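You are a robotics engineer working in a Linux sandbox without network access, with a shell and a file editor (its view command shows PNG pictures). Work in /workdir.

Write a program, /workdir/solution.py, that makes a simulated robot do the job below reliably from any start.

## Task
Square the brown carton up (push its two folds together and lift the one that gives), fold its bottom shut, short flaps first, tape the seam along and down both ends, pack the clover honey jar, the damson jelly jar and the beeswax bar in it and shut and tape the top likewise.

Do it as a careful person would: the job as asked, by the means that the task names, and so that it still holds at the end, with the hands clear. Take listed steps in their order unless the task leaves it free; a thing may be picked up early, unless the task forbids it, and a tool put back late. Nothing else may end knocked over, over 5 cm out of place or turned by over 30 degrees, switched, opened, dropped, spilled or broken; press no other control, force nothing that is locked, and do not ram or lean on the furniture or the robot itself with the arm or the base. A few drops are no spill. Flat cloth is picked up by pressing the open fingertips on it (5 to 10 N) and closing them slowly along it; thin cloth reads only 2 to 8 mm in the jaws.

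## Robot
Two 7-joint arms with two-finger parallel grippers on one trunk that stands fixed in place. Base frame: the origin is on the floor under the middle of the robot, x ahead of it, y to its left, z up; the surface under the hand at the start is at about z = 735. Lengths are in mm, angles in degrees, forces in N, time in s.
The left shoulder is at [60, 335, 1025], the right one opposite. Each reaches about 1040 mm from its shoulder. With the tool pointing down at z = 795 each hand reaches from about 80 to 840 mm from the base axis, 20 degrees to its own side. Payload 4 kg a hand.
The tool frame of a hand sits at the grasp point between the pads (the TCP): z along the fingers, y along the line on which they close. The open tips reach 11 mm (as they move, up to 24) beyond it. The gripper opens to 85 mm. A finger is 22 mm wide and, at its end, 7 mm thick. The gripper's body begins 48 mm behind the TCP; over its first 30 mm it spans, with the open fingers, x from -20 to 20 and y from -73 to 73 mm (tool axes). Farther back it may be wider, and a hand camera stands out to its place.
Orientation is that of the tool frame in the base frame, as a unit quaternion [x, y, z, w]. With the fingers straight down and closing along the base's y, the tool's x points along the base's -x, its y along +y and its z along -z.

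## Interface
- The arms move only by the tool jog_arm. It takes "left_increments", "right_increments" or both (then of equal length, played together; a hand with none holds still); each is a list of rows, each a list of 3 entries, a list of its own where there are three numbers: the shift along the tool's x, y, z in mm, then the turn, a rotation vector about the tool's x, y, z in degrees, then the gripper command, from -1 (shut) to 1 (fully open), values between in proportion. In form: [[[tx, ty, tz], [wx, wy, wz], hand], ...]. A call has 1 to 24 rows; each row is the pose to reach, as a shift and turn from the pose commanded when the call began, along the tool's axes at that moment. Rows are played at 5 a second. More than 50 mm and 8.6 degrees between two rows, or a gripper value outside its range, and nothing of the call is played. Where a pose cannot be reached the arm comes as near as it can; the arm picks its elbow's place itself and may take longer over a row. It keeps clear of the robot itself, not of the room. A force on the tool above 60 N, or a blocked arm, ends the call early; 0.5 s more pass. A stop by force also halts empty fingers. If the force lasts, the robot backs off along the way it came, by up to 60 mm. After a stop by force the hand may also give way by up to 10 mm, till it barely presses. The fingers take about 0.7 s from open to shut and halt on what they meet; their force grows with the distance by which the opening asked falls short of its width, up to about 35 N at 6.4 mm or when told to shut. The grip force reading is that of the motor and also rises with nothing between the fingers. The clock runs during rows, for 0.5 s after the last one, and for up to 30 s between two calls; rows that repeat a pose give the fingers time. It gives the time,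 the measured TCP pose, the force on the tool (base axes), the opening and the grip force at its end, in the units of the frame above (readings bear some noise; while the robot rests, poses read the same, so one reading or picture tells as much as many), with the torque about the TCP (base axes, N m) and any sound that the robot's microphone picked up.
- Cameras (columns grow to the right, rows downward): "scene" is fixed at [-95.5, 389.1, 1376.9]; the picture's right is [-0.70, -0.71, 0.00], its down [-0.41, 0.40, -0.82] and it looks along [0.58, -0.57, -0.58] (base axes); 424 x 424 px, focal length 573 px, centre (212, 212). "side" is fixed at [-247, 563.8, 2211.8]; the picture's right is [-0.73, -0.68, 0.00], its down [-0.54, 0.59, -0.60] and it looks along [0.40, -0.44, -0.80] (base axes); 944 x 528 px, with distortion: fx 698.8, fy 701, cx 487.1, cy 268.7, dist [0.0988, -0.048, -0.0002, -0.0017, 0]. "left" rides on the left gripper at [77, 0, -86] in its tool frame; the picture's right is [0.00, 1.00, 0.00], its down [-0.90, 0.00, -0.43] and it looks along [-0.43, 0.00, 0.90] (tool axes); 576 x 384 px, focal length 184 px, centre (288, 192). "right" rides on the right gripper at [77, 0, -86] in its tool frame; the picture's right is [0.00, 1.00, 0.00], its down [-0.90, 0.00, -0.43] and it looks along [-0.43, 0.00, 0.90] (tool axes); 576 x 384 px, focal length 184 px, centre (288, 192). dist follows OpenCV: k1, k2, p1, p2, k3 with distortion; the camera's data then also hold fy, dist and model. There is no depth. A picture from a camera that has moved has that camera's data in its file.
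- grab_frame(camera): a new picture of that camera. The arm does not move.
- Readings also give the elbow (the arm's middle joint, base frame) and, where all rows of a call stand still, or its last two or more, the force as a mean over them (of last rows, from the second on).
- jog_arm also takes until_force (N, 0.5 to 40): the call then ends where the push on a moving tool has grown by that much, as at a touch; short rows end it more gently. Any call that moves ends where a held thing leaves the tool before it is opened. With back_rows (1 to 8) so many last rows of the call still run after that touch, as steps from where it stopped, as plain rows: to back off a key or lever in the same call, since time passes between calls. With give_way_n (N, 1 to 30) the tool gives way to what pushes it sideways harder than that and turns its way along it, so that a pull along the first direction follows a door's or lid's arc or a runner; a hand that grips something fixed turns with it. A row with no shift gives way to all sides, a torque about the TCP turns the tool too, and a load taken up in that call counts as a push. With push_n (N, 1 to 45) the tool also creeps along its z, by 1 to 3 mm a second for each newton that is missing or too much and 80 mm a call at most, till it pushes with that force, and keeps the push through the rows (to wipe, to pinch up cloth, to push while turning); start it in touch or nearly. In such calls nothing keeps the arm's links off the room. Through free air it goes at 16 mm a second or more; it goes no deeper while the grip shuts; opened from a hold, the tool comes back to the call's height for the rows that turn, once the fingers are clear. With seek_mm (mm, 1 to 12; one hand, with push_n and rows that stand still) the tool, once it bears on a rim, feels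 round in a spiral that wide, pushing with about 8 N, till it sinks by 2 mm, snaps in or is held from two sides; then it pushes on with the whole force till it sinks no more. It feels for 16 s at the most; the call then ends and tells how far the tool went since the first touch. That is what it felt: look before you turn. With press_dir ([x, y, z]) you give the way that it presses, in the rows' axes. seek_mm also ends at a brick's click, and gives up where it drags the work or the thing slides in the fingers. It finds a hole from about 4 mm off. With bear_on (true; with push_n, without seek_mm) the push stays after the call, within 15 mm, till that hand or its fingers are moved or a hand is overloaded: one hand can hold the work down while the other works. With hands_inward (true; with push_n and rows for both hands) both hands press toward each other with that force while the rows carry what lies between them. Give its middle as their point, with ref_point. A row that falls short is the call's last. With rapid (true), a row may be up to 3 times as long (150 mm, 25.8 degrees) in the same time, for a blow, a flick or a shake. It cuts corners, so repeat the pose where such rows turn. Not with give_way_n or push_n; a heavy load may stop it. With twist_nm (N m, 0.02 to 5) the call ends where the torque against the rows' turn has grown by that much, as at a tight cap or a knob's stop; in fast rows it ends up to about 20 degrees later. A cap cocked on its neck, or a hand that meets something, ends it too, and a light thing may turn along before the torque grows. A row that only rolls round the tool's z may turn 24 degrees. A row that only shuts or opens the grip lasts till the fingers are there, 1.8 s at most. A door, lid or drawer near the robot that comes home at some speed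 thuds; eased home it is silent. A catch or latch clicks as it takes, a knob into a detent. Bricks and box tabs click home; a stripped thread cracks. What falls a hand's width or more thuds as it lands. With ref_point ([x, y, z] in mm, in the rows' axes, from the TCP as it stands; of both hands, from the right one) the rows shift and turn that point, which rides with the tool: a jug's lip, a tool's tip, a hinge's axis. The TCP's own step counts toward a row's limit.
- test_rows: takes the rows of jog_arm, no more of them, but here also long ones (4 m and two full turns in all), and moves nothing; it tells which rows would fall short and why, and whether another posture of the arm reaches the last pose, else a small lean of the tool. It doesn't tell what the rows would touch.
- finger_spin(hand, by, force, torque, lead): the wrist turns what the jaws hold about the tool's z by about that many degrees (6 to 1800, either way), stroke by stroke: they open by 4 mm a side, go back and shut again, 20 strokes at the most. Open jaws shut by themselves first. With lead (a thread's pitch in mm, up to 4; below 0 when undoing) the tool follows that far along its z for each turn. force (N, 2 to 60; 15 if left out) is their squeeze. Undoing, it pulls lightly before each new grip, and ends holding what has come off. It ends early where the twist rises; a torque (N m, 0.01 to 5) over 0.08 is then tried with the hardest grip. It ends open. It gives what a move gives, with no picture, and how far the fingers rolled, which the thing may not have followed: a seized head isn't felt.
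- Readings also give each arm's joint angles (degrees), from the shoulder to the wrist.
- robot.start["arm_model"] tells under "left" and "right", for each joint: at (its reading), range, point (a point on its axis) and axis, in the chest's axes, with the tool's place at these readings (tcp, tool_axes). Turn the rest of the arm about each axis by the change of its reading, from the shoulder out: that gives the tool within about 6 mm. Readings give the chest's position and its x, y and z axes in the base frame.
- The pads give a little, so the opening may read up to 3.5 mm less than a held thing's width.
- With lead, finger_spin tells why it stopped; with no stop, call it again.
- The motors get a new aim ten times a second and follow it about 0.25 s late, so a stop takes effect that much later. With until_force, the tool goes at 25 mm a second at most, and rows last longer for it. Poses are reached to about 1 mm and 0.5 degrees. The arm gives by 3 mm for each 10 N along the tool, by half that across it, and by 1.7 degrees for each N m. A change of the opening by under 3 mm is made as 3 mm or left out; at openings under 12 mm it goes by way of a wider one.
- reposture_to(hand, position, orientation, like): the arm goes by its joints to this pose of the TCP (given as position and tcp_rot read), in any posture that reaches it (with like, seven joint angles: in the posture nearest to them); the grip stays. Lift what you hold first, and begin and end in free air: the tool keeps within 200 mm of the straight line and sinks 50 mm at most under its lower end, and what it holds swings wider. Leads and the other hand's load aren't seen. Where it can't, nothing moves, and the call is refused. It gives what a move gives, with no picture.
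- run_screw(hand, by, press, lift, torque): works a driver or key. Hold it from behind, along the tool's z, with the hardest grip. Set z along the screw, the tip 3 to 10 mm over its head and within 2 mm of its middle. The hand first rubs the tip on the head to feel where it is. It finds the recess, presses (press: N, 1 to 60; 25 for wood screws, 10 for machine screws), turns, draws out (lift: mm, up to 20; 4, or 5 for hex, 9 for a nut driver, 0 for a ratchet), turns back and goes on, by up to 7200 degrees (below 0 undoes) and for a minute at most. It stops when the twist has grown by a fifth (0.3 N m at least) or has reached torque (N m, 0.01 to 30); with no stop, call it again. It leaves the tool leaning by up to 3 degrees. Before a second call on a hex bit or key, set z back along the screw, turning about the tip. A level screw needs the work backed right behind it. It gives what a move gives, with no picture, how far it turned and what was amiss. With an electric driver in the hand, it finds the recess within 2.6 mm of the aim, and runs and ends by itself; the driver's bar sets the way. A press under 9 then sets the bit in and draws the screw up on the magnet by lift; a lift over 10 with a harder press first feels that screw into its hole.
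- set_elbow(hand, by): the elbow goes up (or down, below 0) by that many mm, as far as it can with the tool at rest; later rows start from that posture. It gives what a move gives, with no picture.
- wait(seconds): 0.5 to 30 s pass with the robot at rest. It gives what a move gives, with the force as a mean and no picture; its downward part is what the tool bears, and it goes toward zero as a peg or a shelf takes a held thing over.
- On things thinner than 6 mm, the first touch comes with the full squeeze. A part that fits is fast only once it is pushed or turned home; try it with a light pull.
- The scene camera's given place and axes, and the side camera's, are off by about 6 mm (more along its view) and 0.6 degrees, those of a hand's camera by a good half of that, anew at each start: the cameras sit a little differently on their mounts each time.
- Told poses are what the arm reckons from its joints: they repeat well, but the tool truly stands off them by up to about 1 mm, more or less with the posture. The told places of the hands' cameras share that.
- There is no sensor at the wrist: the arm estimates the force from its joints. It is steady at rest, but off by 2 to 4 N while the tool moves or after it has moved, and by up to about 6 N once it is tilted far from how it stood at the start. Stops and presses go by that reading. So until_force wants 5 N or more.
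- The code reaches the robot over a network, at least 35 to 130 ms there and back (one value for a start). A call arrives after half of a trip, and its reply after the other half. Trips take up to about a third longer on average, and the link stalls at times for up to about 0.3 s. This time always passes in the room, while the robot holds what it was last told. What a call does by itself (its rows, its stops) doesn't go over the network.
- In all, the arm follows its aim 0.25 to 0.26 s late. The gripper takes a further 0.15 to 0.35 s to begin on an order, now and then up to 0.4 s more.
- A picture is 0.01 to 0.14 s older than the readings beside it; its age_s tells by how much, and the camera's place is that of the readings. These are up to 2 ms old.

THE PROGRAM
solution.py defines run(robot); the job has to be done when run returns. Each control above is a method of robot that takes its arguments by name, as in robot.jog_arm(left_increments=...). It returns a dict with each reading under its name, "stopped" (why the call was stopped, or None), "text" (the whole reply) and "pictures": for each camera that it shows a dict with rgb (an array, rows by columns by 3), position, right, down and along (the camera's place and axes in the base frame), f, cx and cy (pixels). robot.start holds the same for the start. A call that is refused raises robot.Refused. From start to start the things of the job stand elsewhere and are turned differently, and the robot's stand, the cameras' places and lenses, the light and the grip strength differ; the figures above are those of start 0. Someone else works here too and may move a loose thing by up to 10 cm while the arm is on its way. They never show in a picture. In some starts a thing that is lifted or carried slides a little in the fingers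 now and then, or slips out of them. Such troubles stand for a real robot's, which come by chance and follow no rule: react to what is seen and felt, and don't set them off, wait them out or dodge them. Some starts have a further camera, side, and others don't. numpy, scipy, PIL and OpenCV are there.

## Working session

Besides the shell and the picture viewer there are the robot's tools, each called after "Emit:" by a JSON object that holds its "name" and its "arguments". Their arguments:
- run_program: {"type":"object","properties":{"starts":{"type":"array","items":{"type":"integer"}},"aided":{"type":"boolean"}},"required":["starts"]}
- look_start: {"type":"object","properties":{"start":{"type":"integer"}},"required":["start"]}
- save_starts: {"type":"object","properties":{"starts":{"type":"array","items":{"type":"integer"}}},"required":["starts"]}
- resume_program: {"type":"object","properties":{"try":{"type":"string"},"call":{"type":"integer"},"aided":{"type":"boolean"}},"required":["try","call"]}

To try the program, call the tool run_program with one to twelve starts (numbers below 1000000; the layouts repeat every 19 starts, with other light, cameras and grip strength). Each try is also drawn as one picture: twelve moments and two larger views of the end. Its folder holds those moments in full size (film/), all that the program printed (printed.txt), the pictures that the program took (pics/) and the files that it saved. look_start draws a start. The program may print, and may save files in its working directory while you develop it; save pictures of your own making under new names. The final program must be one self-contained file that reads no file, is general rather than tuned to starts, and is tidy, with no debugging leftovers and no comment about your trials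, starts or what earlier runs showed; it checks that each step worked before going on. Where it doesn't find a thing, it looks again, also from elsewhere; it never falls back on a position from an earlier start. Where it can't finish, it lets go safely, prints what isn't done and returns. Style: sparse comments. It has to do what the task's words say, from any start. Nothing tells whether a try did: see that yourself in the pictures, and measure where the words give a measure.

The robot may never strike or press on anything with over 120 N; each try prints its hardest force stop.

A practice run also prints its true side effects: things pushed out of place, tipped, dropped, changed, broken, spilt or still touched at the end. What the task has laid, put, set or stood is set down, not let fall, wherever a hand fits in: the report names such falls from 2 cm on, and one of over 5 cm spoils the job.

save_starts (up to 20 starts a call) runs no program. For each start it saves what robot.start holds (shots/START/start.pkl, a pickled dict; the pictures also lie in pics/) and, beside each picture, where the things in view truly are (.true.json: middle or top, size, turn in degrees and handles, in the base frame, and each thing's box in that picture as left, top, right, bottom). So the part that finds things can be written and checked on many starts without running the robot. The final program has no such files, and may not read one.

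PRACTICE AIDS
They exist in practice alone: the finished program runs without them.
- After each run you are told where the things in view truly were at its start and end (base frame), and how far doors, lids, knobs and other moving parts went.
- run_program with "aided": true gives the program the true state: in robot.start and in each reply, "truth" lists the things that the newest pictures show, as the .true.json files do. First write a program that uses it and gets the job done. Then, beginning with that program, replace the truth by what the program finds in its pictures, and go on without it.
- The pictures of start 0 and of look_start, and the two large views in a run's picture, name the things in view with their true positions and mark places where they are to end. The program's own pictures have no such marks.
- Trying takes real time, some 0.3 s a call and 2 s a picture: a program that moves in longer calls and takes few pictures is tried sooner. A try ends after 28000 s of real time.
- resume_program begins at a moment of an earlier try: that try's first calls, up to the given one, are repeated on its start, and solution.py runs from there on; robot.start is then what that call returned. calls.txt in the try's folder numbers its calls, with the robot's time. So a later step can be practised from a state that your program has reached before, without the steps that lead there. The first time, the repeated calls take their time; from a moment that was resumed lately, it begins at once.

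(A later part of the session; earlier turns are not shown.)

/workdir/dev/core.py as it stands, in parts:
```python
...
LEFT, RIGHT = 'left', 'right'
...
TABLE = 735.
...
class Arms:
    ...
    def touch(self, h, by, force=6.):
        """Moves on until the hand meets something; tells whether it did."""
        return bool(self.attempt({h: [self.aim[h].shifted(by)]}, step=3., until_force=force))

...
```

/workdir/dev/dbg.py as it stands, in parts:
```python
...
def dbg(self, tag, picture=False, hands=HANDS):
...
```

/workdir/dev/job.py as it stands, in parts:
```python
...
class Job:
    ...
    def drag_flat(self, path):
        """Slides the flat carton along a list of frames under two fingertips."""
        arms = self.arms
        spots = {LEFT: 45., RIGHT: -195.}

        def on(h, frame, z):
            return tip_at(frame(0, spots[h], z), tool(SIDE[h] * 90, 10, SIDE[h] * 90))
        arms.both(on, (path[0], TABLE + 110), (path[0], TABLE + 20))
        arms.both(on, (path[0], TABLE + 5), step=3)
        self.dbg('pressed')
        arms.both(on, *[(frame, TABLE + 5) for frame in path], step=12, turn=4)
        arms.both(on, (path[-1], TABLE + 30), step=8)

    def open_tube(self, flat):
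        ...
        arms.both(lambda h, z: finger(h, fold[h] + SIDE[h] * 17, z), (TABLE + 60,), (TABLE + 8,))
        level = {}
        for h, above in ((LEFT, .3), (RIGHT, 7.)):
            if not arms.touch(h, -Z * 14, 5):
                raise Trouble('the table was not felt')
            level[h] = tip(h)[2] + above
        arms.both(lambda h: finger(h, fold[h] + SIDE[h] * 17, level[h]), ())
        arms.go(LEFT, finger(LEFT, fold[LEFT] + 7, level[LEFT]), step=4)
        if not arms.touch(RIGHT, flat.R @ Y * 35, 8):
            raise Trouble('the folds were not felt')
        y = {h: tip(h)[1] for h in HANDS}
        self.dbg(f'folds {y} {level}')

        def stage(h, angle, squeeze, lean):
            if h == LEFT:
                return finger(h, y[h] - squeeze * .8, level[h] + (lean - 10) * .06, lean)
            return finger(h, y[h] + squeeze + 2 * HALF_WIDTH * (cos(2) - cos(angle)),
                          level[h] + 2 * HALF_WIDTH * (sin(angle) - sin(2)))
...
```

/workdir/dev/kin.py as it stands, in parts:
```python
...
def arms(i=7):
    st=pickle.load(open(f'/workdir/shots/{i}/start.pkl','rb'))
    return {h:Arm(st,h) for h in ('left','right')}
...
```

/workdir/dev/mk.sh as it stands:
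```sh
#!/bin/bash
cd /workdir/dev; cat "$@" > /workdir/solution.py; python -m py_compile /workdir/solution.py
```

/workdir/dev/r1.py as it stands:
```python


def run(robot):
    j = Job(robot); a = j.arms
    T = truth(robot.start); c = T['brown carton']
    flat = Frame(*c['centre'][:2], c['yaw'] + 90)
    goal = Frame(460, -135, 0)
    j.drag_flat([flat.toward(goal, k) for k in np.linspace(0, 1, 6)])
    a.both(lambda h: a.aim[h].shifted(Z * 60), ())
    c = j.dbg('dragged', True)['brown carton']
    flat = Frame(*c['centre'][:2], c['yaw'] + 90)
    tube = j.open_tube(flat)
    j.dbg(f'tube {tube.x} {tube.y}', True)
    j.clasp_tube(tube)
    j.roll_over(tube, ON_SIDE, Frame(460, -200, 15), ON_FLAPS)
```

```bash
cd /workdir/dev; cat e14.py; echo ------; cat e15.py; echo ------; cat e16.py; echo -----; cat e17.py; echo ----; cat e18.py; echo; echo ---; cat kinlib.py; cat vt.py; cat t5.py; cat mont.py
```

```text
def run(robot):
    b = Bot(robot); b.verbose=False
    T=truth(robot.start)
    c,wy,th=geom(T); print(c,wy,th)
    def tp(h,i,z,tilt=10,gap=0):
        s=1 if h=='left' else -1
        R=frame(-Z*cos(tilt)-s*Y*sin(tilt),x=-X)
        return (c+s*Y*(110-i)+Z*(47+z)-R[:,2]*reach(gap),R,gcmd(gap))
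    def both(f,*w,**k): b.go2([f('left',*x) for x in w],[f('right',*x) for x in w],**k)
    both(tp,(45,50),(45,0),(40,-30),step=15)
    for w in ((35,-40,0),(32,-50,-3),(28,-55,-6),(22,-58,-8)):
        both(tp,w,step=4,until_force=15); b.show(str(w))
        state(b,'scene')
    robot.wait(seconds=10)
    state(b,'scene','deep')
    both(tp,(45,-40,0),(45,50,0),step=20)
    state(b,'scene','up')
------
def run(robot):
    b = Bot(robot); b.verbose=False
    T=truth(robot.start); gun=dict(centre=[444,-513,764],yaw=5)
    c,wy,th=geom(T); print(c,wy,th)
    def both(f,*w,**k): b.go2([f('left',*x) for x in w],[f('right',*x) for x in w],**k)
    def lp(h,i,z,tilt=35):
        s=1 if h=='left' else -1
        R=frame(-Z*cos(tilt)-s*Y*sin(tilt),x=-X)
        return (c-s*X*(75-i)+Z*(50.5+z)-R[:,2]*24,R,-1)
    b.go2([(b.pos('left')+Z*70,)],[(b.pos('right')+Z*70,)])
    both(lp,(-30,130),(-30,55))
    ar=[(48*sin(x)-15*cos(x),48*cos(x)+8*sin(x)) for x in np.linspace(10,90,8)]
    both(lp,*ar,step=10); b.show('in')
    state(b,'scene','long')
    both(lp,(35,30),(20,70),step=20)
    state(b,'scene')
    both(lp,(35,30),ar[-1],step=20)
    robot.wait(seconds=30)
    both(lp,(35,30),(20,70),(20,120),step=20)
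    state(b,'scene','rel')
    G = rot(Z, gun['yaw']); g=np.array(gun['centre'])
    pg = g + G@[-38,-16,0]
    R=frame(-Z*cos(40)-Y*sin(40),x=-Y)
    F=rot(Z,180)
    b.go2([(c+[0,150,220],R,1)],[(np.r_[pg[0]+30,pg[1],1000], G@DOWN@rot(Z,90), gcmd(50)),(pg+Z*90,G@DOWN@F)])
    b.go('right', (pg,),(None,None,-1),(None,None,-1)); b.show('grip')
    b.go('right', (pg+Z*10,),(pg+Z*10+X*90,),(pg+X*90,),step=8)
    g=g+X*90; pg=g+G@pGT
    b.go('right',(None,None,gcmd(50)),(None,),(pg+Z*20,G@RGT),(pg,),(None,None,-1),(None,None,-1),(None,None,-1)); b.show('grip')
    b.go('right',(None,),(None,),(None,))
    b.go('right', (pg+Z*10,), step=5)
    b.go('right', (pg+Z*300,), step=20, tag='lift')
    T=state(b,'side',keys=['red tape gun']); b.show()
    c,wy,th=geom(T); print(c,wy,th)
    b.go('left',(c+[0,85,130],),(c+[0,85,75],),step=10)
    b.go('left',(c+[0,85,50],),step=3,until_force=8); b.show('hold')
    state(b,'scene','hold')
    b.go('right',GW(c+[0,-170,60],5),step=25,turn=5); b.show('ready')
    state(b,'scene','ready'); b.snap('left','readyl'); b.snap('side','readys'); b.snap('right','readyr')
------
def run(robot):
    b = Bot(robot); b.verbose=False; b.grip['right']=-1; b.grip['left']=1
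    c=np.array([487,-218,861.]); t=rot(Z,-1.5)@Y
    top=861+50.5+2
    def W(s,z,psi): return GW(np.r_[(c+t*s)[:2],top+z],psi,t)
    b.go('left',(b.pos('left')-Z*12,),step=2)
    b.go('right',W(-145,20,5),W(-135,-55,5),step=20); b.show('near')
    for s in (-126,-123,-120):
        b.go('right',W(s,-55,5),step=2); b.show(s)
    s0=-120
    b.go('right',W(s0,-25,5),step=5); b.show('up')
    b.go('right',W(s0,0,5),step=5); b.show('up')
    b.go('right',*[W(s0+13-13*cos(a),16*sin(a),5) for a in (20,40,60,80,90)],step=5); b.show('top')
    state(b,'scene','s1')
    b.go('right',W(-90,12,5),step=5); b.show('top')
    b.go('right',W(-70,10,0),step=5); b.show('top')
    state(b,'right','a2'); b.snap('left','l2'); b.snap('scene','s2')
    b.go('right',W(-20,10,-5),step=8); b.show('top')
    state(b,'right','a3'); b.snap('left','l3'); b.snap('scene','s3')
    b.go('right',W(-20,70,-5),step=8); b.show('lift')
    state(b,'right','a4'); b.snap('left','l4'); b.snap('scene','s4')
-----
def run(robot):
    b = Bot(robot); b.verbose=False; b.grip['right']=-1; b.grip['left']=1
    c=np.array([487,-218,861.]); t=rot(Z,-1.5)@Y
    top=861+50.5+2
    def W(s,z,psi): return GW(np.r_[(c+t*s)[:2],top+z],psi,t)
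    b.go('left',(b.pos('left')+[0,20,60],),step=10)
    robot.wait(seconds=3)
    state(b,'scene','s0'); b.snap('left','l0')
    b.go('right',W(-20,160,-5),step=8); b.show('lift')
    state(b,'scene','s1'); b.snap('left','l1')
    b.go('right',W(-20,30,-5),step=12)
    state(b,'scene','s2')
    b.go('right',W(-20,10,-5),step=5); b.show('down')
    b.go('right',W(20,10,-5),step=8); b.show('on')
    for psi in (10,20,30,40,50):
        b.go('right',W(20,10,psi),step=8,turn=3); b.show(psi)
        state(b,'scene',f'c{psi}')
    b.go('right',W(20,90,30),step=8); b.show('lift')
    state(b,'scene','s3'); b.snap('left','l3')
----
def run(robot):
    b = Bot(robot); b.verbose=False; b.grip['right']=-1; b.grip['left']=1
    c=np.array([487,-218,861.]); t=rot(Z,-1.5)@Y
    top=861+50.5+2
    def W(s,z,psi): return GW(np.r_[(c+t*s)[:2],top+z],psi,t)
    def sh(tag):
        p,R=b.cmd['right']; r=lambda p,R: p+R@RGT.T@(ROLLER-pGT)
        m=r(b.pos('right'),b.ori('right'))
        print(tag,'roller s',round((m-c)@t,1),'z',round(m[2]-top,1),'F',b.force('right'),'T',b.last['right_torque'],'gap',b.gap('right'))
    b.go('right',W(-95,25,5)); sh('free')
    for psi in (45,55,65,75):
        b.go('right',W(-95,25,psi),turn=5); sh(('free',psi))
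        for z in (16,12,8):
            b.go('right',W(-95,z,psi),step=3); sh((psi,z))
        state(b,'scene',f'c{psi}')
        b.go('right',W(-95,25,psi),turn=5)
    b.snap('left','l0')
    b.go('right',W(-95,60,0),turn=5)
    for z in range(70,160,10):
        b.go('right',W(-95,z,0),turn=5); print(z)
    b.go('right',W(20,25,0),step=20)
    for z in (16,15,14,13,12):
        b.go('right',W(20,z,0),step=3); sh(z)
        b.go('right',W(-10,z,0),W(20,z,0),step=5)
        b.snap('left',f'm{z}')

---
def skew(a): return np.array([[0,-a[2],a[1]],[a[2],0,-a[0]],[-a[1],a[0],0.]])
class Arm:
    def __init__(s, start, h):
        m = start['arm_model'][h]
        o = np.array(start['chest position']); A = np.array(start['chest axes']).T
        s.q0 = np.array(m['at']); s.lim = np.array(m['range'])
        s.pt = np.array(m['point']) @ A.T + o
        ax = np.array(m['axis']) @ A.T; s.ax = ax/np.linalg.norm(ax,axis=1)[:,None]
        s.K = [skew(a) for a in s.ax]; s.K2=[k@k for k in s.K]
        s.p = A @ np.array(m['tcp']) + o
        s.R = Rot.from_matrix(A @ np.array(m['tool_axes']).T).as_matrix()
    def fk(s, q):
        R = np.eye(3); t = np.zeros(3); pts = []; axs = []
        for i, d in enumerate(np.radians(np.asarray(q) - s.q0)):
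            pts.append(R @ s.pt[i] + t); axs.append(R @ s.ax[i])
            Ri = np.eye(3) + math.sin(d) * s.K[i] + (1 - math.cos(d)) * s.K2[i]
            t = t + R @ (s.pt[i] - Ri @ s.pt[i]); R = R @ Ri
        return R @ s.p + t, R @ s.R, np.array(pts), np.array(axs)
    def ik(s, p, R, q, it=60, pref=None, margin=2):
        q = np.array(q, float)
        for k in range(it):
            pc, Rc, pts, axs = s.fk(q)
            e = np.r_[(p - pc) / 300, Rot.from_matrix(R @ Rc.T).as_rotvec()]
            if np.linalg.norm(e) < 1e-3 and (pref is None or k>20): break
            J = np.vstack([np.cross(axs, pc - pts).T / 300, axs.T])
            free=np.ones(7)
            for _ in range(3):
                Jf=J*free
                Ji = Jf.T @ np.linalg.inv(Jf @ Jf.T + 1e-3 * np.eye(6))
                dq = Ji @ e
                if pref is not None and k<it-8: dq += free*((np.eye(7) - Ji @ Jf) @ (np.radians(pref - q) * .15*free))
                dq = np.degrees(dq); dq *= min(1, 20 / (np.abs(dq).max() + 1e-9))
                bad=((q+dq<s.lim[:,0]+margin)&(q<=s.lim[:,0]+margin+1e-6))|((q+dq>s.lim[:,1]-margin)&(q>=s.lim[:,1]-margin-1e-6))
                if not (bad&(free>0)).any(): break
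                free[bad]=0
            q = np.clip(q + dq, s.lim[:, 0] + margin, s.lim[:, 1] - margin)
        pc, Rc, pts, axs = s.fk(q)
        return q, np.linalg.norm(p - pc) + 5 * math.degrees(Rot.from_matrix(R @ Rc.T).magnitude())
    def all_ik(s, p, R, n=30, seed=0):
        rng=np.random.default_rng(seed); out=[]
        for i in range(n):
            q=s.q0 if i==0 else rng.uniform(s.lim[:,0]*.7,s.lim[:,1]*.7)
            q,e=s.ik(p,R,q)
            if e<2: out.append(q)
        return out
import numpy as np, cv2, pickle, json
from lib0 import *
def project(pic, P):
    d = np.asarray(P, float) - pic['position']
    x, y, z = d @ pic['right'], d @ pic['down'], d @ pic['along']
    x, y = x / z, y / z
    if 'dist' in pic:
        k1,k2,p1,p2,k3 = pic['dist']; r2 = x*x+y*y; f = 1+k1*r2+k2*r2**2+k3*r2**3
        x, y = x*f+2*p1*x*y+p2*(r2+2*x*x), y*f+p1*(r2+2*y*y)+2*p2*x*y
    return np.stack([pic['cx'] + pic['f'] * x, pic['cy'] + pic.get('fy', pic['f']) * y], -1) - 0.5
def ray(pic, uv):
    uv = np.asarray(uv, float) + .5
    return pic['along'] + ((uv[..., :1] - pic['cx']) / pic['f']) * pic['right'] + ((uv[..., 1:] - pic['cy']) / pic['f']) * pic['down']
def rect(pic, o, ux, uy, xr, yr, res=0.5, grid=20):
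    xs = np.arange(xr[0], xr[1], res); ys = np.arange(yr[1], yr[0], -res)
    P = np.asarray(o,float) + xs[None, :, None] * ux + ys[:, None, None] * uy
    uv = project(pic, P).astype(np.float32)
    im = cv2.remap(np.ascontiguousarray(pic['rgb'][:, :, ::-1]), uv[..., 0], uv[..., 1], cv2.INTER_CUBIC)
    if grid:
        for x in range(int(np.ceil(xr[0]/grid))*grid, int(xr[1]), grid):
            cv2.putText(im, str(x), (int((x-xr[0])/res)-10, 10), 0, .35, (0,255,255), 1)
            for y in range(int(np.ceil(yr[0]/grid))*grid, int(yr[1]), grid):
                cv2.circle(im, (int((x-xr[0])/res), int((yr[1]-y)/res)), 1, (0,255,0), -1)
        for y in range(int(np.ceil(yr[0]/grid))*grid, int(yr[1]), grid):
            cv2.putText(im, str(y), (0, int((yr[1]-y)/res)+4), 0, .35, (0,255,255), 1)
    return im
def load(p): return pickle.load(open(p,'rb'))
import json,glob,numpy as np,cv2,math
def things(i):
    T={}
    for f in glob.glob(f'/workdir/shots/{i}/pics/*.true.json'):
        for t in json.load(open(f))['things']: T[t['name']]=t
    return T
if __name__=='__main__':
  ims=[]
  for i in range(19):
    T=things(i); im=np.full((240,350,3),255,np.uint8); S=.25
    P=lambda x,y:(int((500-y)*S),int((960-x)*S))
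    for x in range(0,1000,100): cv2.line(im,P(x,500),P(x,-900),(225,225,225) if x%500 else (170,170,170))
    for y in range(-900,600,100): cv2.line(im,P(0,y),P(960,y),(225,225,225) if y%500 else (170,170,170))
    def box(t,x0,x1,y0,y1,col):
        a=math.radians(t['yaw']); c=t['centre']
        cv2.polylines(im,[np.array([P(c[0]+x*math.cos(a)-y*math.sin(a),c[1]+x*math.sin(a)+y*math.cos(a)) for x,y in((x0,y0),(x1,y0),(x1,y1),(x0,y1))])],True,col,1)
    box(T['brown carton'],-110,260,-127,127,(0,90,160)); box(T['brown carton'],-110,110,-50,50,(0,90,160))
    box(T['carton leaflet'],-210,210,-96,96,(0,0,0))
    if any('gun' in k for k in T):
        g=[T[k] for k in T if 'gun' in k][0]; box(g,-152,-21,-27,-5,(0,0,255)); box(g,-16,92,-43,65,(0,0,255)); box(g,128,154,-63,-37,(0,0,255))
    for k,col in(('clover honey jar',(255,0,0)),('damson jelly jar',(160,0,160))): cv2.circle(im,P(*T[k]['centre'][:2]),int(27*S),col,1)
    box(T['beeswax bar'],-42,42,-21,21,(0,170,170))
    for y in (335,-335): cv2.circle(im,P(60,y),11,(0,0,0),-1)
    cv2.putText(im,str(i),(3,18),0,.6,(0,0,0),2); cv2.rectangle(im,(0,0),(349,239),(0,0,0)); ims.append(im)
    L=T['carton leaflet']; print(i,'carton',T['brown carton']['centre'][:2],T['brown carton']['yaw'],'leaf',L['centre'][:2],L['yaw'],'gun',[(T[k]['centre'][:2],T[k]['yaw']) for k in T if 'gun' in k],[k for k in T if 'gun' in k])
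  ims.append(ims[0]*0)
  cv2.imwrite('/workdir/v/a.png',np.vstack([np.hstack(ims[k:k+4]) for k in range(0,20,4)]))
import sys, glob, cv2, numpy as np, os
run = sorted(glob.glob('/workdir/runs/*'))[-1] if sys.argv[1]=='-' else glob.glob('/workdir/runs/'+sys.argv[1]+'*')[0]
cols=int(sys.argv[2]); w=int(sys.argv[3])
fs=[]
for a in sys.argv[4:]: fs+=sorted(glob.glob(f'{run}/{a}.png'), key=(lambda f: f) if '/' in a else os.path.getmtime)
ims=[]
for f in fs:
    im=cv2.imread(f)
    if im.shape[1]==944: im=im[40:460,250:720]
    im=cv2.resize(im,(w,int(im.shape[0]*w/im.shape[1])),interpolation=cv2.INTER_CUBIC if w>im.shape[1] else cv2.INTER_AREA)
    cv2.putText(im,os.path.basename(f)[:-4],(4,16),0,.55,(0,255,255),2); ims.append(im)
rows=[]
for i in range(0,len(ims),cols):
    r=ims[i:i+cols]; h=max(x.shape[0] for x in r)
    r=[np.pad(x,((0,h-x.shape[0]),(0,0),(0,0))) for x in r]; r+= [np.zeros_like(r[0])]*(cols-len(r))
    rows.append(np.hstack(r))
cv2.imwrite('/workdir/v/a.png',np.vstack(rows)); print(run,len(ims))
```

```bash
cd /workdir; ls runs/023_start7 runs/023_start7/film; cat runs/023_start7/calls.txt; python dev/mont.py 023 3 424 'film/*' 
```

```text
runs/023_start7:
calls.txt
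d02_dragged.pkl
d02_dragged.png
film
film.png
pics
printed.txt
solution.py

runs/023_start7/film:
00_0s.png
01_0s.png
02_6s.png
03_6s.png
04_10s.png
05_10s.png
06_16s.png
07_16s.png
08_21s.png
09_21s.png
10_21s.png
11_21s.png
1 4.0 s jog_arm
2 5.6 s jog_arm
3 7.4 s jog_arm
4 8.8 s jog_arm
5 9.9 s jog_arm
6 10.0 s grab_frame
7 13.5 s jog_arm
8 15.0 s jog_arm
9 16.2 s jog_arm
10 17.1 s jog_arm
11 18.3 s jog_arm
12 21.3 s jog_arm
/workdir/runs/023_start7 12
```

View /workdir/v/a.png

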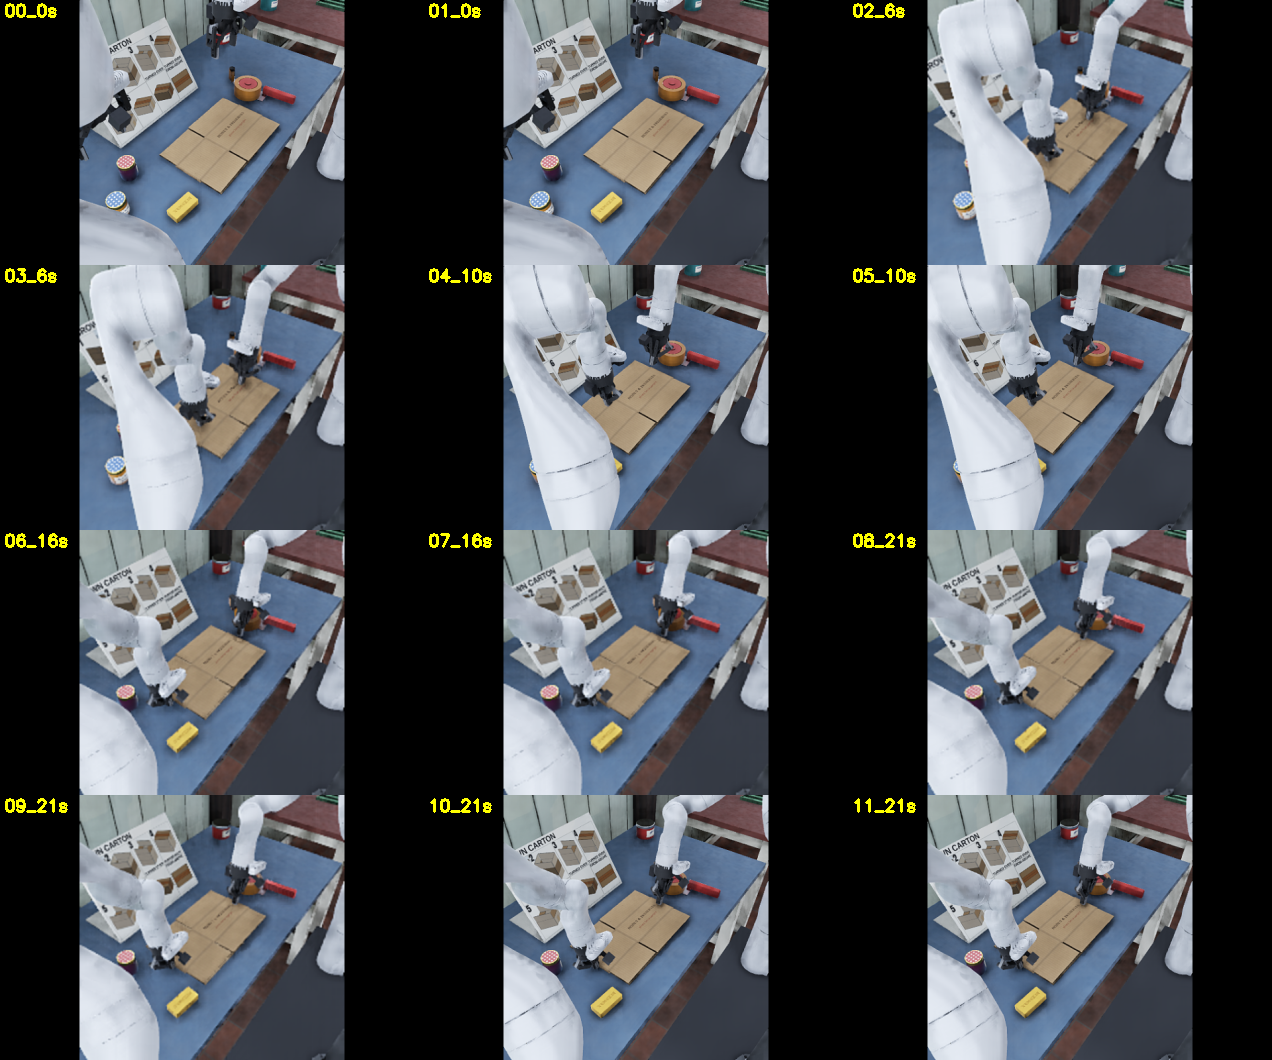

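```bash
cd /workdir/dev; python - <<'E'
s=open('job.py').read()
s=s.replace("TABLE + 5), step=3)","TABLE + 7), step=3)").replace("[(frame, TABLE + 5) for","[(frame, TABLE + 7) for")
s=s.replace("""        if not arms.touch(RIGHT, flat.R @ Y * 35, 8):
""","""        self.dbg(f'level {level}', True)
        felt = arms.touch(RIGHT, flat.R @ Y * 42, 8)
        self.dbg('felt', True)
        if not felt:
""")
open('job.py','w').write(s)
E
sed -i 's/Frame(460, -135, 0)/Frame(460, -100, 0)/' r1.py; ./mk.sh core.py job.py dbg.py r1.py
```

```text
(no output)
```

Emit:
{"name": "run_program", "arguments": {"starts": [7], "aided": true}}

```text
start 7: the program ran to its end; ended at 62 s after 36 calls; force stops 0; side effects: none; picture: runs/024_start7/film.png
truly, at the start (base frame, mm): brown carton middle [412.0, -151.0, 737.0], turned -90.0 degrees; clover honey jar middle [482.0, 173.0, 768.0], turned -95.0 degrees; brown carton inside top [367.0, -151.0, 813.0], turned -90.0 degrees; damson jelly jar middle [558.0, 68.0, 768.0], turned 1.0 degrees; beeswax bar middle [346.0, 61.0, 747.0], turned 84.0 degrees; brown carton back top flap middle [500.0, -302.0, 746.0], turned to 0.0 degrees (shut 90.0, open 0.0); brown carton back wall middle [411.0, -301.0, 746.0], turned to 178.0 degrees (shut 90.0, open 0.0); brown carton back bottom flap middle [322.0, -300.0, 746.0], turned to 0.0 degrees (shut 90.0, open 0.0); brown carton front top flap middle [501.0, -152.0, 737.0], turned to 0.0 degrees (shut 90.0, open 0.0); brown carton left top flap middle [497.0, -117.0, 743.0], turned to 0.0 degrees (shut 90.0, open 0.0); brown carton left wall middle [412.0, -116.0, 743.0], turned to 2.0 degrees (shut 90.0, open 0.0); red tape gun middle [444.0, -513.0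, 764.0], turned 5.0 degrees; brown carton front bottom flap middle [323.0, -150.0, 737.0], turned to 0.0 degrees (shut 90.0, open 0.0); brown carton left bottom flap middle [327.0, -115.0, 743.0], turned to 0.0 degrees (shut 90.0, open 0.0); carton leaflet middle [759.0, -200.0, 868.0], turned -90.0 degrees
truly, at the end (base frame, mm): brown carton middle [380.0, -194.0, 861.0], turned -64.0 degrees; clover honey jar middle [482.0, 173.0, 768.0], turned -95.0 degrees; brown carton inside top [449.0, -161.0, 906.0], turned -64.0 degrees; damson jelly jar middle [558.0, 69.0, 768.0], turned 1.0 degrees; beeswax bar middle [346.0, 62.0, 747.0], turned 85.0 degrees; brown carton left wall middle [409.0, -97.0, 861.0], turned to 60.5 degrees (shut 90.0, open 0.0); brown carton right wall middle [504.0, -299.0, 861.0], turned to 60.5 degrees (shut 90.0, open 0.0); brown carton right top flap middle [504.0, -299.0, 777.0], turned to -0.0 degrees (shut 90.0, open 0.0); brown carton left top flap middle [409.0, -98.0, 777.0], turned to 1.2 degrees (shut 90.0, open 0.0); brown carton left bottom flap middle [409.0, -97.0, 946.0], turned to -0.0 degrees (shut 90.0, open 0.0); brown carton right bottom flap middle [504.0, -298.0, 946.0], turned to 1.4 degrees (shut 90.0, open 0.0); brown carton back wall middle [533.0, -202.0, 861.0], turned to 119.5 degrees (shut 90.0, open 0.0); brown carton back top flap middle [532.0, -202.0, 773.0], turned to 0.9 degrees (shut 90.0, open 0.0); brown carton front top flap middle [380.0, -194.0, 773.0], turned to 1.2 degrees (shut 90.0, open 0.0); red tape gun middle [444.0, -513.0, 764.0], turned 5.0 degrees; brown carton back bottom flap middle [533.0, -202.0, 950.0], turned to 0.0 degrees (shut 90.0, open 0.0)
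truly, parts that move: brown carton back top flap turns from 90 (shut) to 0 (open) degrees: 0 at the start, 0 to 0.9 on the way, 0.9 at the end; brown carton back wall turns from 90 (shut) to 0 (open) degrees: 178 at the start, 86.7 to 178 on the way, 119.5 at the end; brown carton back bottom flap turns from 90 (shut) to 0 (open) degrees: 0 at the start, 0 to 0 on the way, 0 at the end; brown carton front top flap turns from 90 (shut) to 0 (open) degrees: 0 at the start, 0 to 1.8 on the way, 1.2 at the end; brown carton left top flap turns from 90 (shut) to 0 (open) degrees: 0 at the start, 0 to 1.5 on the way, 1.2 at the end; brown carton left wall turns from 90 (shut) to 0 (open) degrees: 2 at the start, 2 to 93.3 on the way, 60.5 at the end; brown carton front bottom flap turns from 90 (shut) to 0 (open) degrees: 0 at the start, 0 to 0.1 on the way, 0.1 at the end; brown carton left bottom flap turns from 90 (shut) to 0 (open) degrees: 0 at the start, 0 to 0 on the way, -0 at the end
14.0]  
[opened] t=47.5 
   l [455.   27.7 829.6] lag [-0.5  0.7 -0.4] F [-5.7  7.8 -2. ] T [-0.3 -0.3  0.4] 85.1 [-28, 76, -54, 136, 21, -41, 114]
   r [ 456.5 -232.2  830.5] lag [ 1.  -1.5  0.5] F [ 3.1 -6.8  2. ] T [0.  0.7 0.7] 85.1 [-74, 86, -66, 129, 40, 7, 116]
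   ST bbf=0.0 btf=0.0 fbf=0.1 ftf=0.1 lbf=0.0 ltf=1.5 lw=80.9 rbf=0.1 | F [459.0, -86.0, 737.0] -81.0 0 | wall [444.0, 13.0, 814.0]  
[down] t=49.0 
   l [455.3  27.2 819.2] lag [-0.2  0.2  1.2] F [-6.3  5.4  2.8] T [-0.  -0.2  0.5] 86.6 [-28, 79, -53, 136, 22, -41, 116]
   r [ 455.4 -232.2  818.5] lag [-0.1 -1.5  0.5] F [ 1.8 -5.7  0.5] T [0.3 0.5 0.3] 85.1 [-74, 88, -65, 129, 41, 6, 116]
   ST bbf=0.0 btf=0.0 fbf=0.1 ftf=0.1 lbf=0.0 ltf=1.5 lw=79.6 rbf=0.1 | F [459.0, -85.0, 737.0] -81.0 0 | wall [444.0, 12.0, 813.0]  
[squeeze] t=50.8 
   l [456.6  25.9 819. ] lag [1.1 5.9 1. ] F [-6.  17.2  3.8] T [-0.1 -0.1  0.4] 87.0 [-28, 79, -53, 136, 21, -42, 116]
   r [ 458.6 -232.   818.5] lag [ 3.1 -8.3  0.5] F [  1.6 -14.4  -0.3] T [0.2 0.6 0.1] 85.5 [-73, 87, -64, 130, 41, 4, 116]
   ST bbf=0.0 btf=0.0 fbf=0.1 ftf=0.1 lbf=0.0 ltf=1.5 lw=79.4 rbf=0.4 | F [461.0, -86.0, 737.0] -81.0 0 | wall [446.0, 11.0, 813.0]  
[rolled] t=56.4 
   l [431.3 -75.6 878.7] lag [-1.5  5.5  0.7] F [-8.7 20.4  1.4] T [-0.5 -0.1  0.6] 87.0 [-18, 71, -60, 105, -31, 23, 69]
   r [ 498.7 -323.7  880.3] lag [ 2.8 -7.2  2.3] F [  3.9 -12.9   5.5] T [-0.1  0.3  0.2] 85.8 [-37, 80, -58, 53, 7, 110, 71]
   ST bbf=0.0 btf=0.1 fbf=0.1 ftf=1.8 lbf=0.0 ltf=1.2 lw=79.8 rbf=3.4 rtf=-0.0 | F [381.0, -207.0, 875.0] -74.0 89 | wall [426.0, -93.0, 891.0]   | wall [488.0, -305.0, 859.0]  
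[set] t=59.5 
   l [430.9 -75.4 859.1] lag [-0.6  0.9  1.1] F [-6.6  8.7  1. ] T [-0.3 -0.3  0.7] 85.1 [-18, 74, -59, 105, -30, 22, 70]
   r [ 497.7 -322.6  858.2] lag [ 0.5 -1.2  0.2] F [-0.6 -4.6  1.8] T [ 0.1  0.5 -0.1] 85.8 [-36, 82, -57, 52, 8, 109, 73]
   ST bbf=0.0 btf=0.9 fbf=0.1 ftf=1.3 lbf=0.0 ltf=1.2 lw=81.8 rbf=1.5 rtf=-0.0 | F [383.0, -214.0, 867.0] -72.0 90 | wall [493.0, -307.0, 861.0]   | wall [424.0, -95.0, 873.0]  
[free] t=62.3 
   l [422.1 -40.9 858.3] lag [ 0.2 -0.3  0.3] F [-5.1  2.8 -1.5] T [-0.1 -0.3  0.8] 85.1 [-23, 73, -59, 109, -29, 22, 71]
   r [ 506.8 -357.2  857.9] lag [ 0.1 -0.1 -0.1] F [-2.1  0.  -1.3] T [0.2 0.5 0.1] 84.7 [-36, 84, -56, 44, 9, 116, 75]
   ST bbf=0.0 btf=0.9 ftf=1.2 lbf=-0.0 ltf=1.2 lw=60.5 rbf=1.4 rtf=-0.0 | F [380.0, -194.0, 861.0] -64.0 90 | wall [409.0, -97.0, 861.0]   | wall [504.0, -299.0, 861.0]
```

```bash
cd /workdir; head -48 runs/024_start7/printed.txt | cut -c1-170; python dev/mont.py - 4 330 'd*'
```

```text
[pressed] t=5.6 
   l [ 412.2 -102.3  770.6] lag [ 0.2 -0.5  4.9] F [-4.1  5.  10.2] T [-0.1 -0.3  0.2] 0.0 [39, 48, -14, 91, 7, 34, 38]
   r [ 411.9 -350.8  770.9] lag [-0.1 -0.6  5.2] F [-0.3 -0.8 11.8] T [0.  0.6 0.3] 0.0 [-40, 44, -41, 122, 37, 29, 64]
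[dragged] t=10.7 
   l [459.7 -50.6 849.6] lag [-0.3  0.2  0.9] F [-2.7  1.2  0.2] T [-0.2 -0.5  0.1] 0.0 [29, 41, -17, 88, 5, 45, 46]
   r [ 459.6 -299.8  848.9] lag [-0.4 -0.6  0.2] F [ 0.5 -2.1 -1.7] T [0.3 0.2 0.1] 0.0 [-37, 39, -50, 111, 28, 44, 64]
   ST bbf=0.0 btf=0.0 fbf=0.0 ftf=0.0 lbf=0.0 ltf=0.0 lw=2.0 | F [460.0, -100.0, 737.0] -90.0 0 | wall [460.0, -65.0, 743.0]  
[level {'left': np.float64(735.171978916067), 'right': np.float64(742.4803524957742)}] t=19.6 
   l [460.1  21.2 759. ] lag [0.1 0.  0.1] F [-1.9  1.9  0.2] T [-0.1 -0.3  0.2] 0.0 [10, 52, -36, 100, 36, 34, 117]
   r [ 459.5 -381.4  765.5] lag [-0.5 -0.2 -0.7] F [ 1.   0.3 -1.7] T [-0.   0.3  0.1] 0.0 [-53, 61, -64, 112, 60, 51, 140]
   ST bbf=0.0 btf=0.0 fbf=0.0 ftf=0.0 lbf=0.0 ltf=0.0 lw=2.0 | F [460.0, -100.0, 737.0] -90.0 0 | wall [460.0, -65.0, 743.0]  
[felt] t=22.1 
   l [460.5  25.1 759.3] lag [0. 0. 0.] F [-1.9  1.1  0.5] T [ 0.1 -0.2  0.1] 0.0 [10, 52, -36, 100, 36, 35, 117]
   r [ 459.8 -363.5  765.8] lag [0. 0. 0.] F [ 1.4 -1.3 -2.3] T [0.2 0.4 0.1] 0.0 [-51, 61, -64, 112, 60, 50, 137]
   ST bbf=0.0 btf=0.0 fbf=0.0 ftf=0.0 lbf=0.0 ltf=0.0 lw=2.0 | F [460.0, -94.0, 737.0] -90.0 0 | wall [460.0, -59.0, 743.0]  
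[folds {'left': np.float64(121.06488889063698), 'right': np.float64(-259.32292088476584)} {'left': np.float64(735.171978916067), 'right': np.float64(742.4803524957742)}] 
   l [460.5  25.1 759.3] lag [0. 0. 0.] F [-1.9  1.1  0.5] T [ 0.1 -0.2  0.1] 0.0 [10, 52, -36, 100, 36, 35, 117]
   r [ 459.8 -363.5  765.8] lag [0. 0. 0.] F [ 1.4 -1.3 -2.3] T [0.2 0.4 0.1] 0.0 [-51, 61, -64, 112, 60, 50, 137]
[squeezed] t=24.9 
   l [460.8  24.3 759.3] lag [0.8 6.3 0.4] F [-2.1 10.9  4.8] T [ 0.3 -0.3  0.1] 0.0 [10, 51, -36, 100, 36, 35, 117]
   r [ 460.6 -362.2  766.4] lag [ 0.6 -7.7  0.2] F [ -1.1 -14.1  -2.5] T [ 0.1 -0.1  0.1] 0.0 [-50, 60, -63, 112, 60, 50, 136]
[lifted] t=28.7 
   l [460.8  25.1 759.4] lag [0.8 7.1 0.5] F [-2.2 11.8  4.8] T [ 0.3 -0.3  0.1] 0.0 [10, 51, -36, 100, 36, 35, 117]
   r [ 460.3 -360.7  781.6] lag [ 0.3 -7.6 -0.2] F [ -1.2 -12.8  -0.4] T [-0.1  0.   0.1] 0.0 [-50, 59, -65, 112, 58, 52, 137]
[arc 20.0] t=30.9 
   l [460.9  25.7 759.2] lag [0.9 4.5 0.3] F [-2.   9.3  4.2] T [ 0.2 -0.3  0.1] 0.0 [10, 51, -36, 100, 36, 34, 117]
   r [ 459.8 -356.8  812.7] lag [-0.2 -7.2  0.4] F [  0.2 -14.3   0.6] T [-0.1  0.2  0.1] 0.0 [-52, 56, -68, 111, 54, 55, 139]
[arc 40.0] t=33.1 
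   l [460.2  30.2 758.2] lag [0.2 1.4 0.3] F [-2.7  5.5  1.6] T [-0.  -0.3  0.1] 0.0 [-5, 55, -44, 108, 37, 20, 125]
   r [ 459.8 -327.9  857.9] lag [-0.2 -2.4  0.5] F [ 0.6 -4.6  0.3] T [0.  0.3 0.1] 0.0 [-50, 52, -73, 109, 48, 59, 138]
[arc 65.0] t=35.3 
   l [460.7  35.3 755.5] lag [0.7 0.5 0.5] F [-5.5  6.   4. ] T [ 0.2 -0.5  0.5] 0.0 [-22, 69, -54, 112, 42, 11, 136]
   r [ 460.  -274.6  897.7] lag [ 0.  -0.6  0.8] F [ 0.8 -4.2 -0.8] T [0.2 0.3 0.2] 0.0 [-45, 48, -76, 107, 43, 61, 134]
[arc 86.0] t=37.6 
   l [460.6  34.8 755.5] lag [0.6 0.  0.5] F [-5.   4.8  3.6] T [ 0.1 -0.5  0.5] 0.0 [-22, 69, -54, 112, 42, 11, 136]
   r [ 460.1 -221.6  911.1] lag [ 0.1 -0.5  0.5] F [ 0.7 -2.3 -1.7] T [0.1 0.1 0.2] 0.0 [-37, 46, -76, 105, 41, 61, 129]
[tube 460.0 -101.88321414725989] t=37.6 
   l [460.6  34.8 755.5] lag [0.6 0.  0.5] F [-5.   4.8  3.6] T [ 0.1 -0.5  0.5] 0.0 [-22, 69, -54, 112, 42, 11, 136]
   r [ 460.1 -221.6  911.1] lag [ 0.1 -0.5  0.5] F [ 0.7 -2.3 -1.7] T [0.1 0.1 0.2] 0.0 [-37, 46, -76, 105, 41, 61, 129]
   ST bbf=0.0 btf=0.0 fbf=0.1 ftf=0.0 lbf=0.0 ltf=0.0 lw=88.5 rbf=-0.0 | F [459.0, -98.0, 737.0] -90.0 0 | wall [460.0, 12.0, 814.0]  
[slid] t=45.1 
   l [450.8  37.4 798.5] lag [ 0.6 -0.3  0.2] F [-5.6  5.5  0. ] T [-0.1 -0.4  0.5] 0.0 [-30, 82, -50, 136, 25, -42, 118]
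   r [ 450.5 -242.4  864.1] lag [ 0.3 -1.   0.8] F [ 0.5 -1.5  0.2] T [-0.2  0.6  0.2] 0.0 [-76, 82, -72, 130, 37, 11, 114]
   ST bbf=0.0 btf=0.0 fbf=0.1 ftf=0.1 lbf=0.0 ltf=0.0 lw=89.3 rbf=-0.0 | F [465.0, -101.0, 737.0] -91.0 0 | wall [467.0, 10.0, 814.0]  
[opened] t=47.5 
   l [455.   27.7 829.6] lag [-0.5  0.7 -0.4] F [-5.7  7.8 -2. ] T [-0.3 -0.3  0.4] 85.1 [-28, 76, -54, 136, 21, -41, 114]
   r [ 456.5 -232.2  830.5] lag [ 1.  -1.5  0.5] F [ 3.1 -6.8  2. ] T [0.  0.7 0.7] 85.1 [-74, 86, -66, 129, 40, 7, 116]
   ST bbf=0.0 btf=0.0 fbf=0.1 ftf=0.1 lbf=0.0 ltf=1.5 lw=80.9 rbf=0.1 | F [459.0, -86.0, 737.0] -81.0 0 | wall [444.0, 13.0, 814.0]  
/workdir/runs/024_start7 11
```

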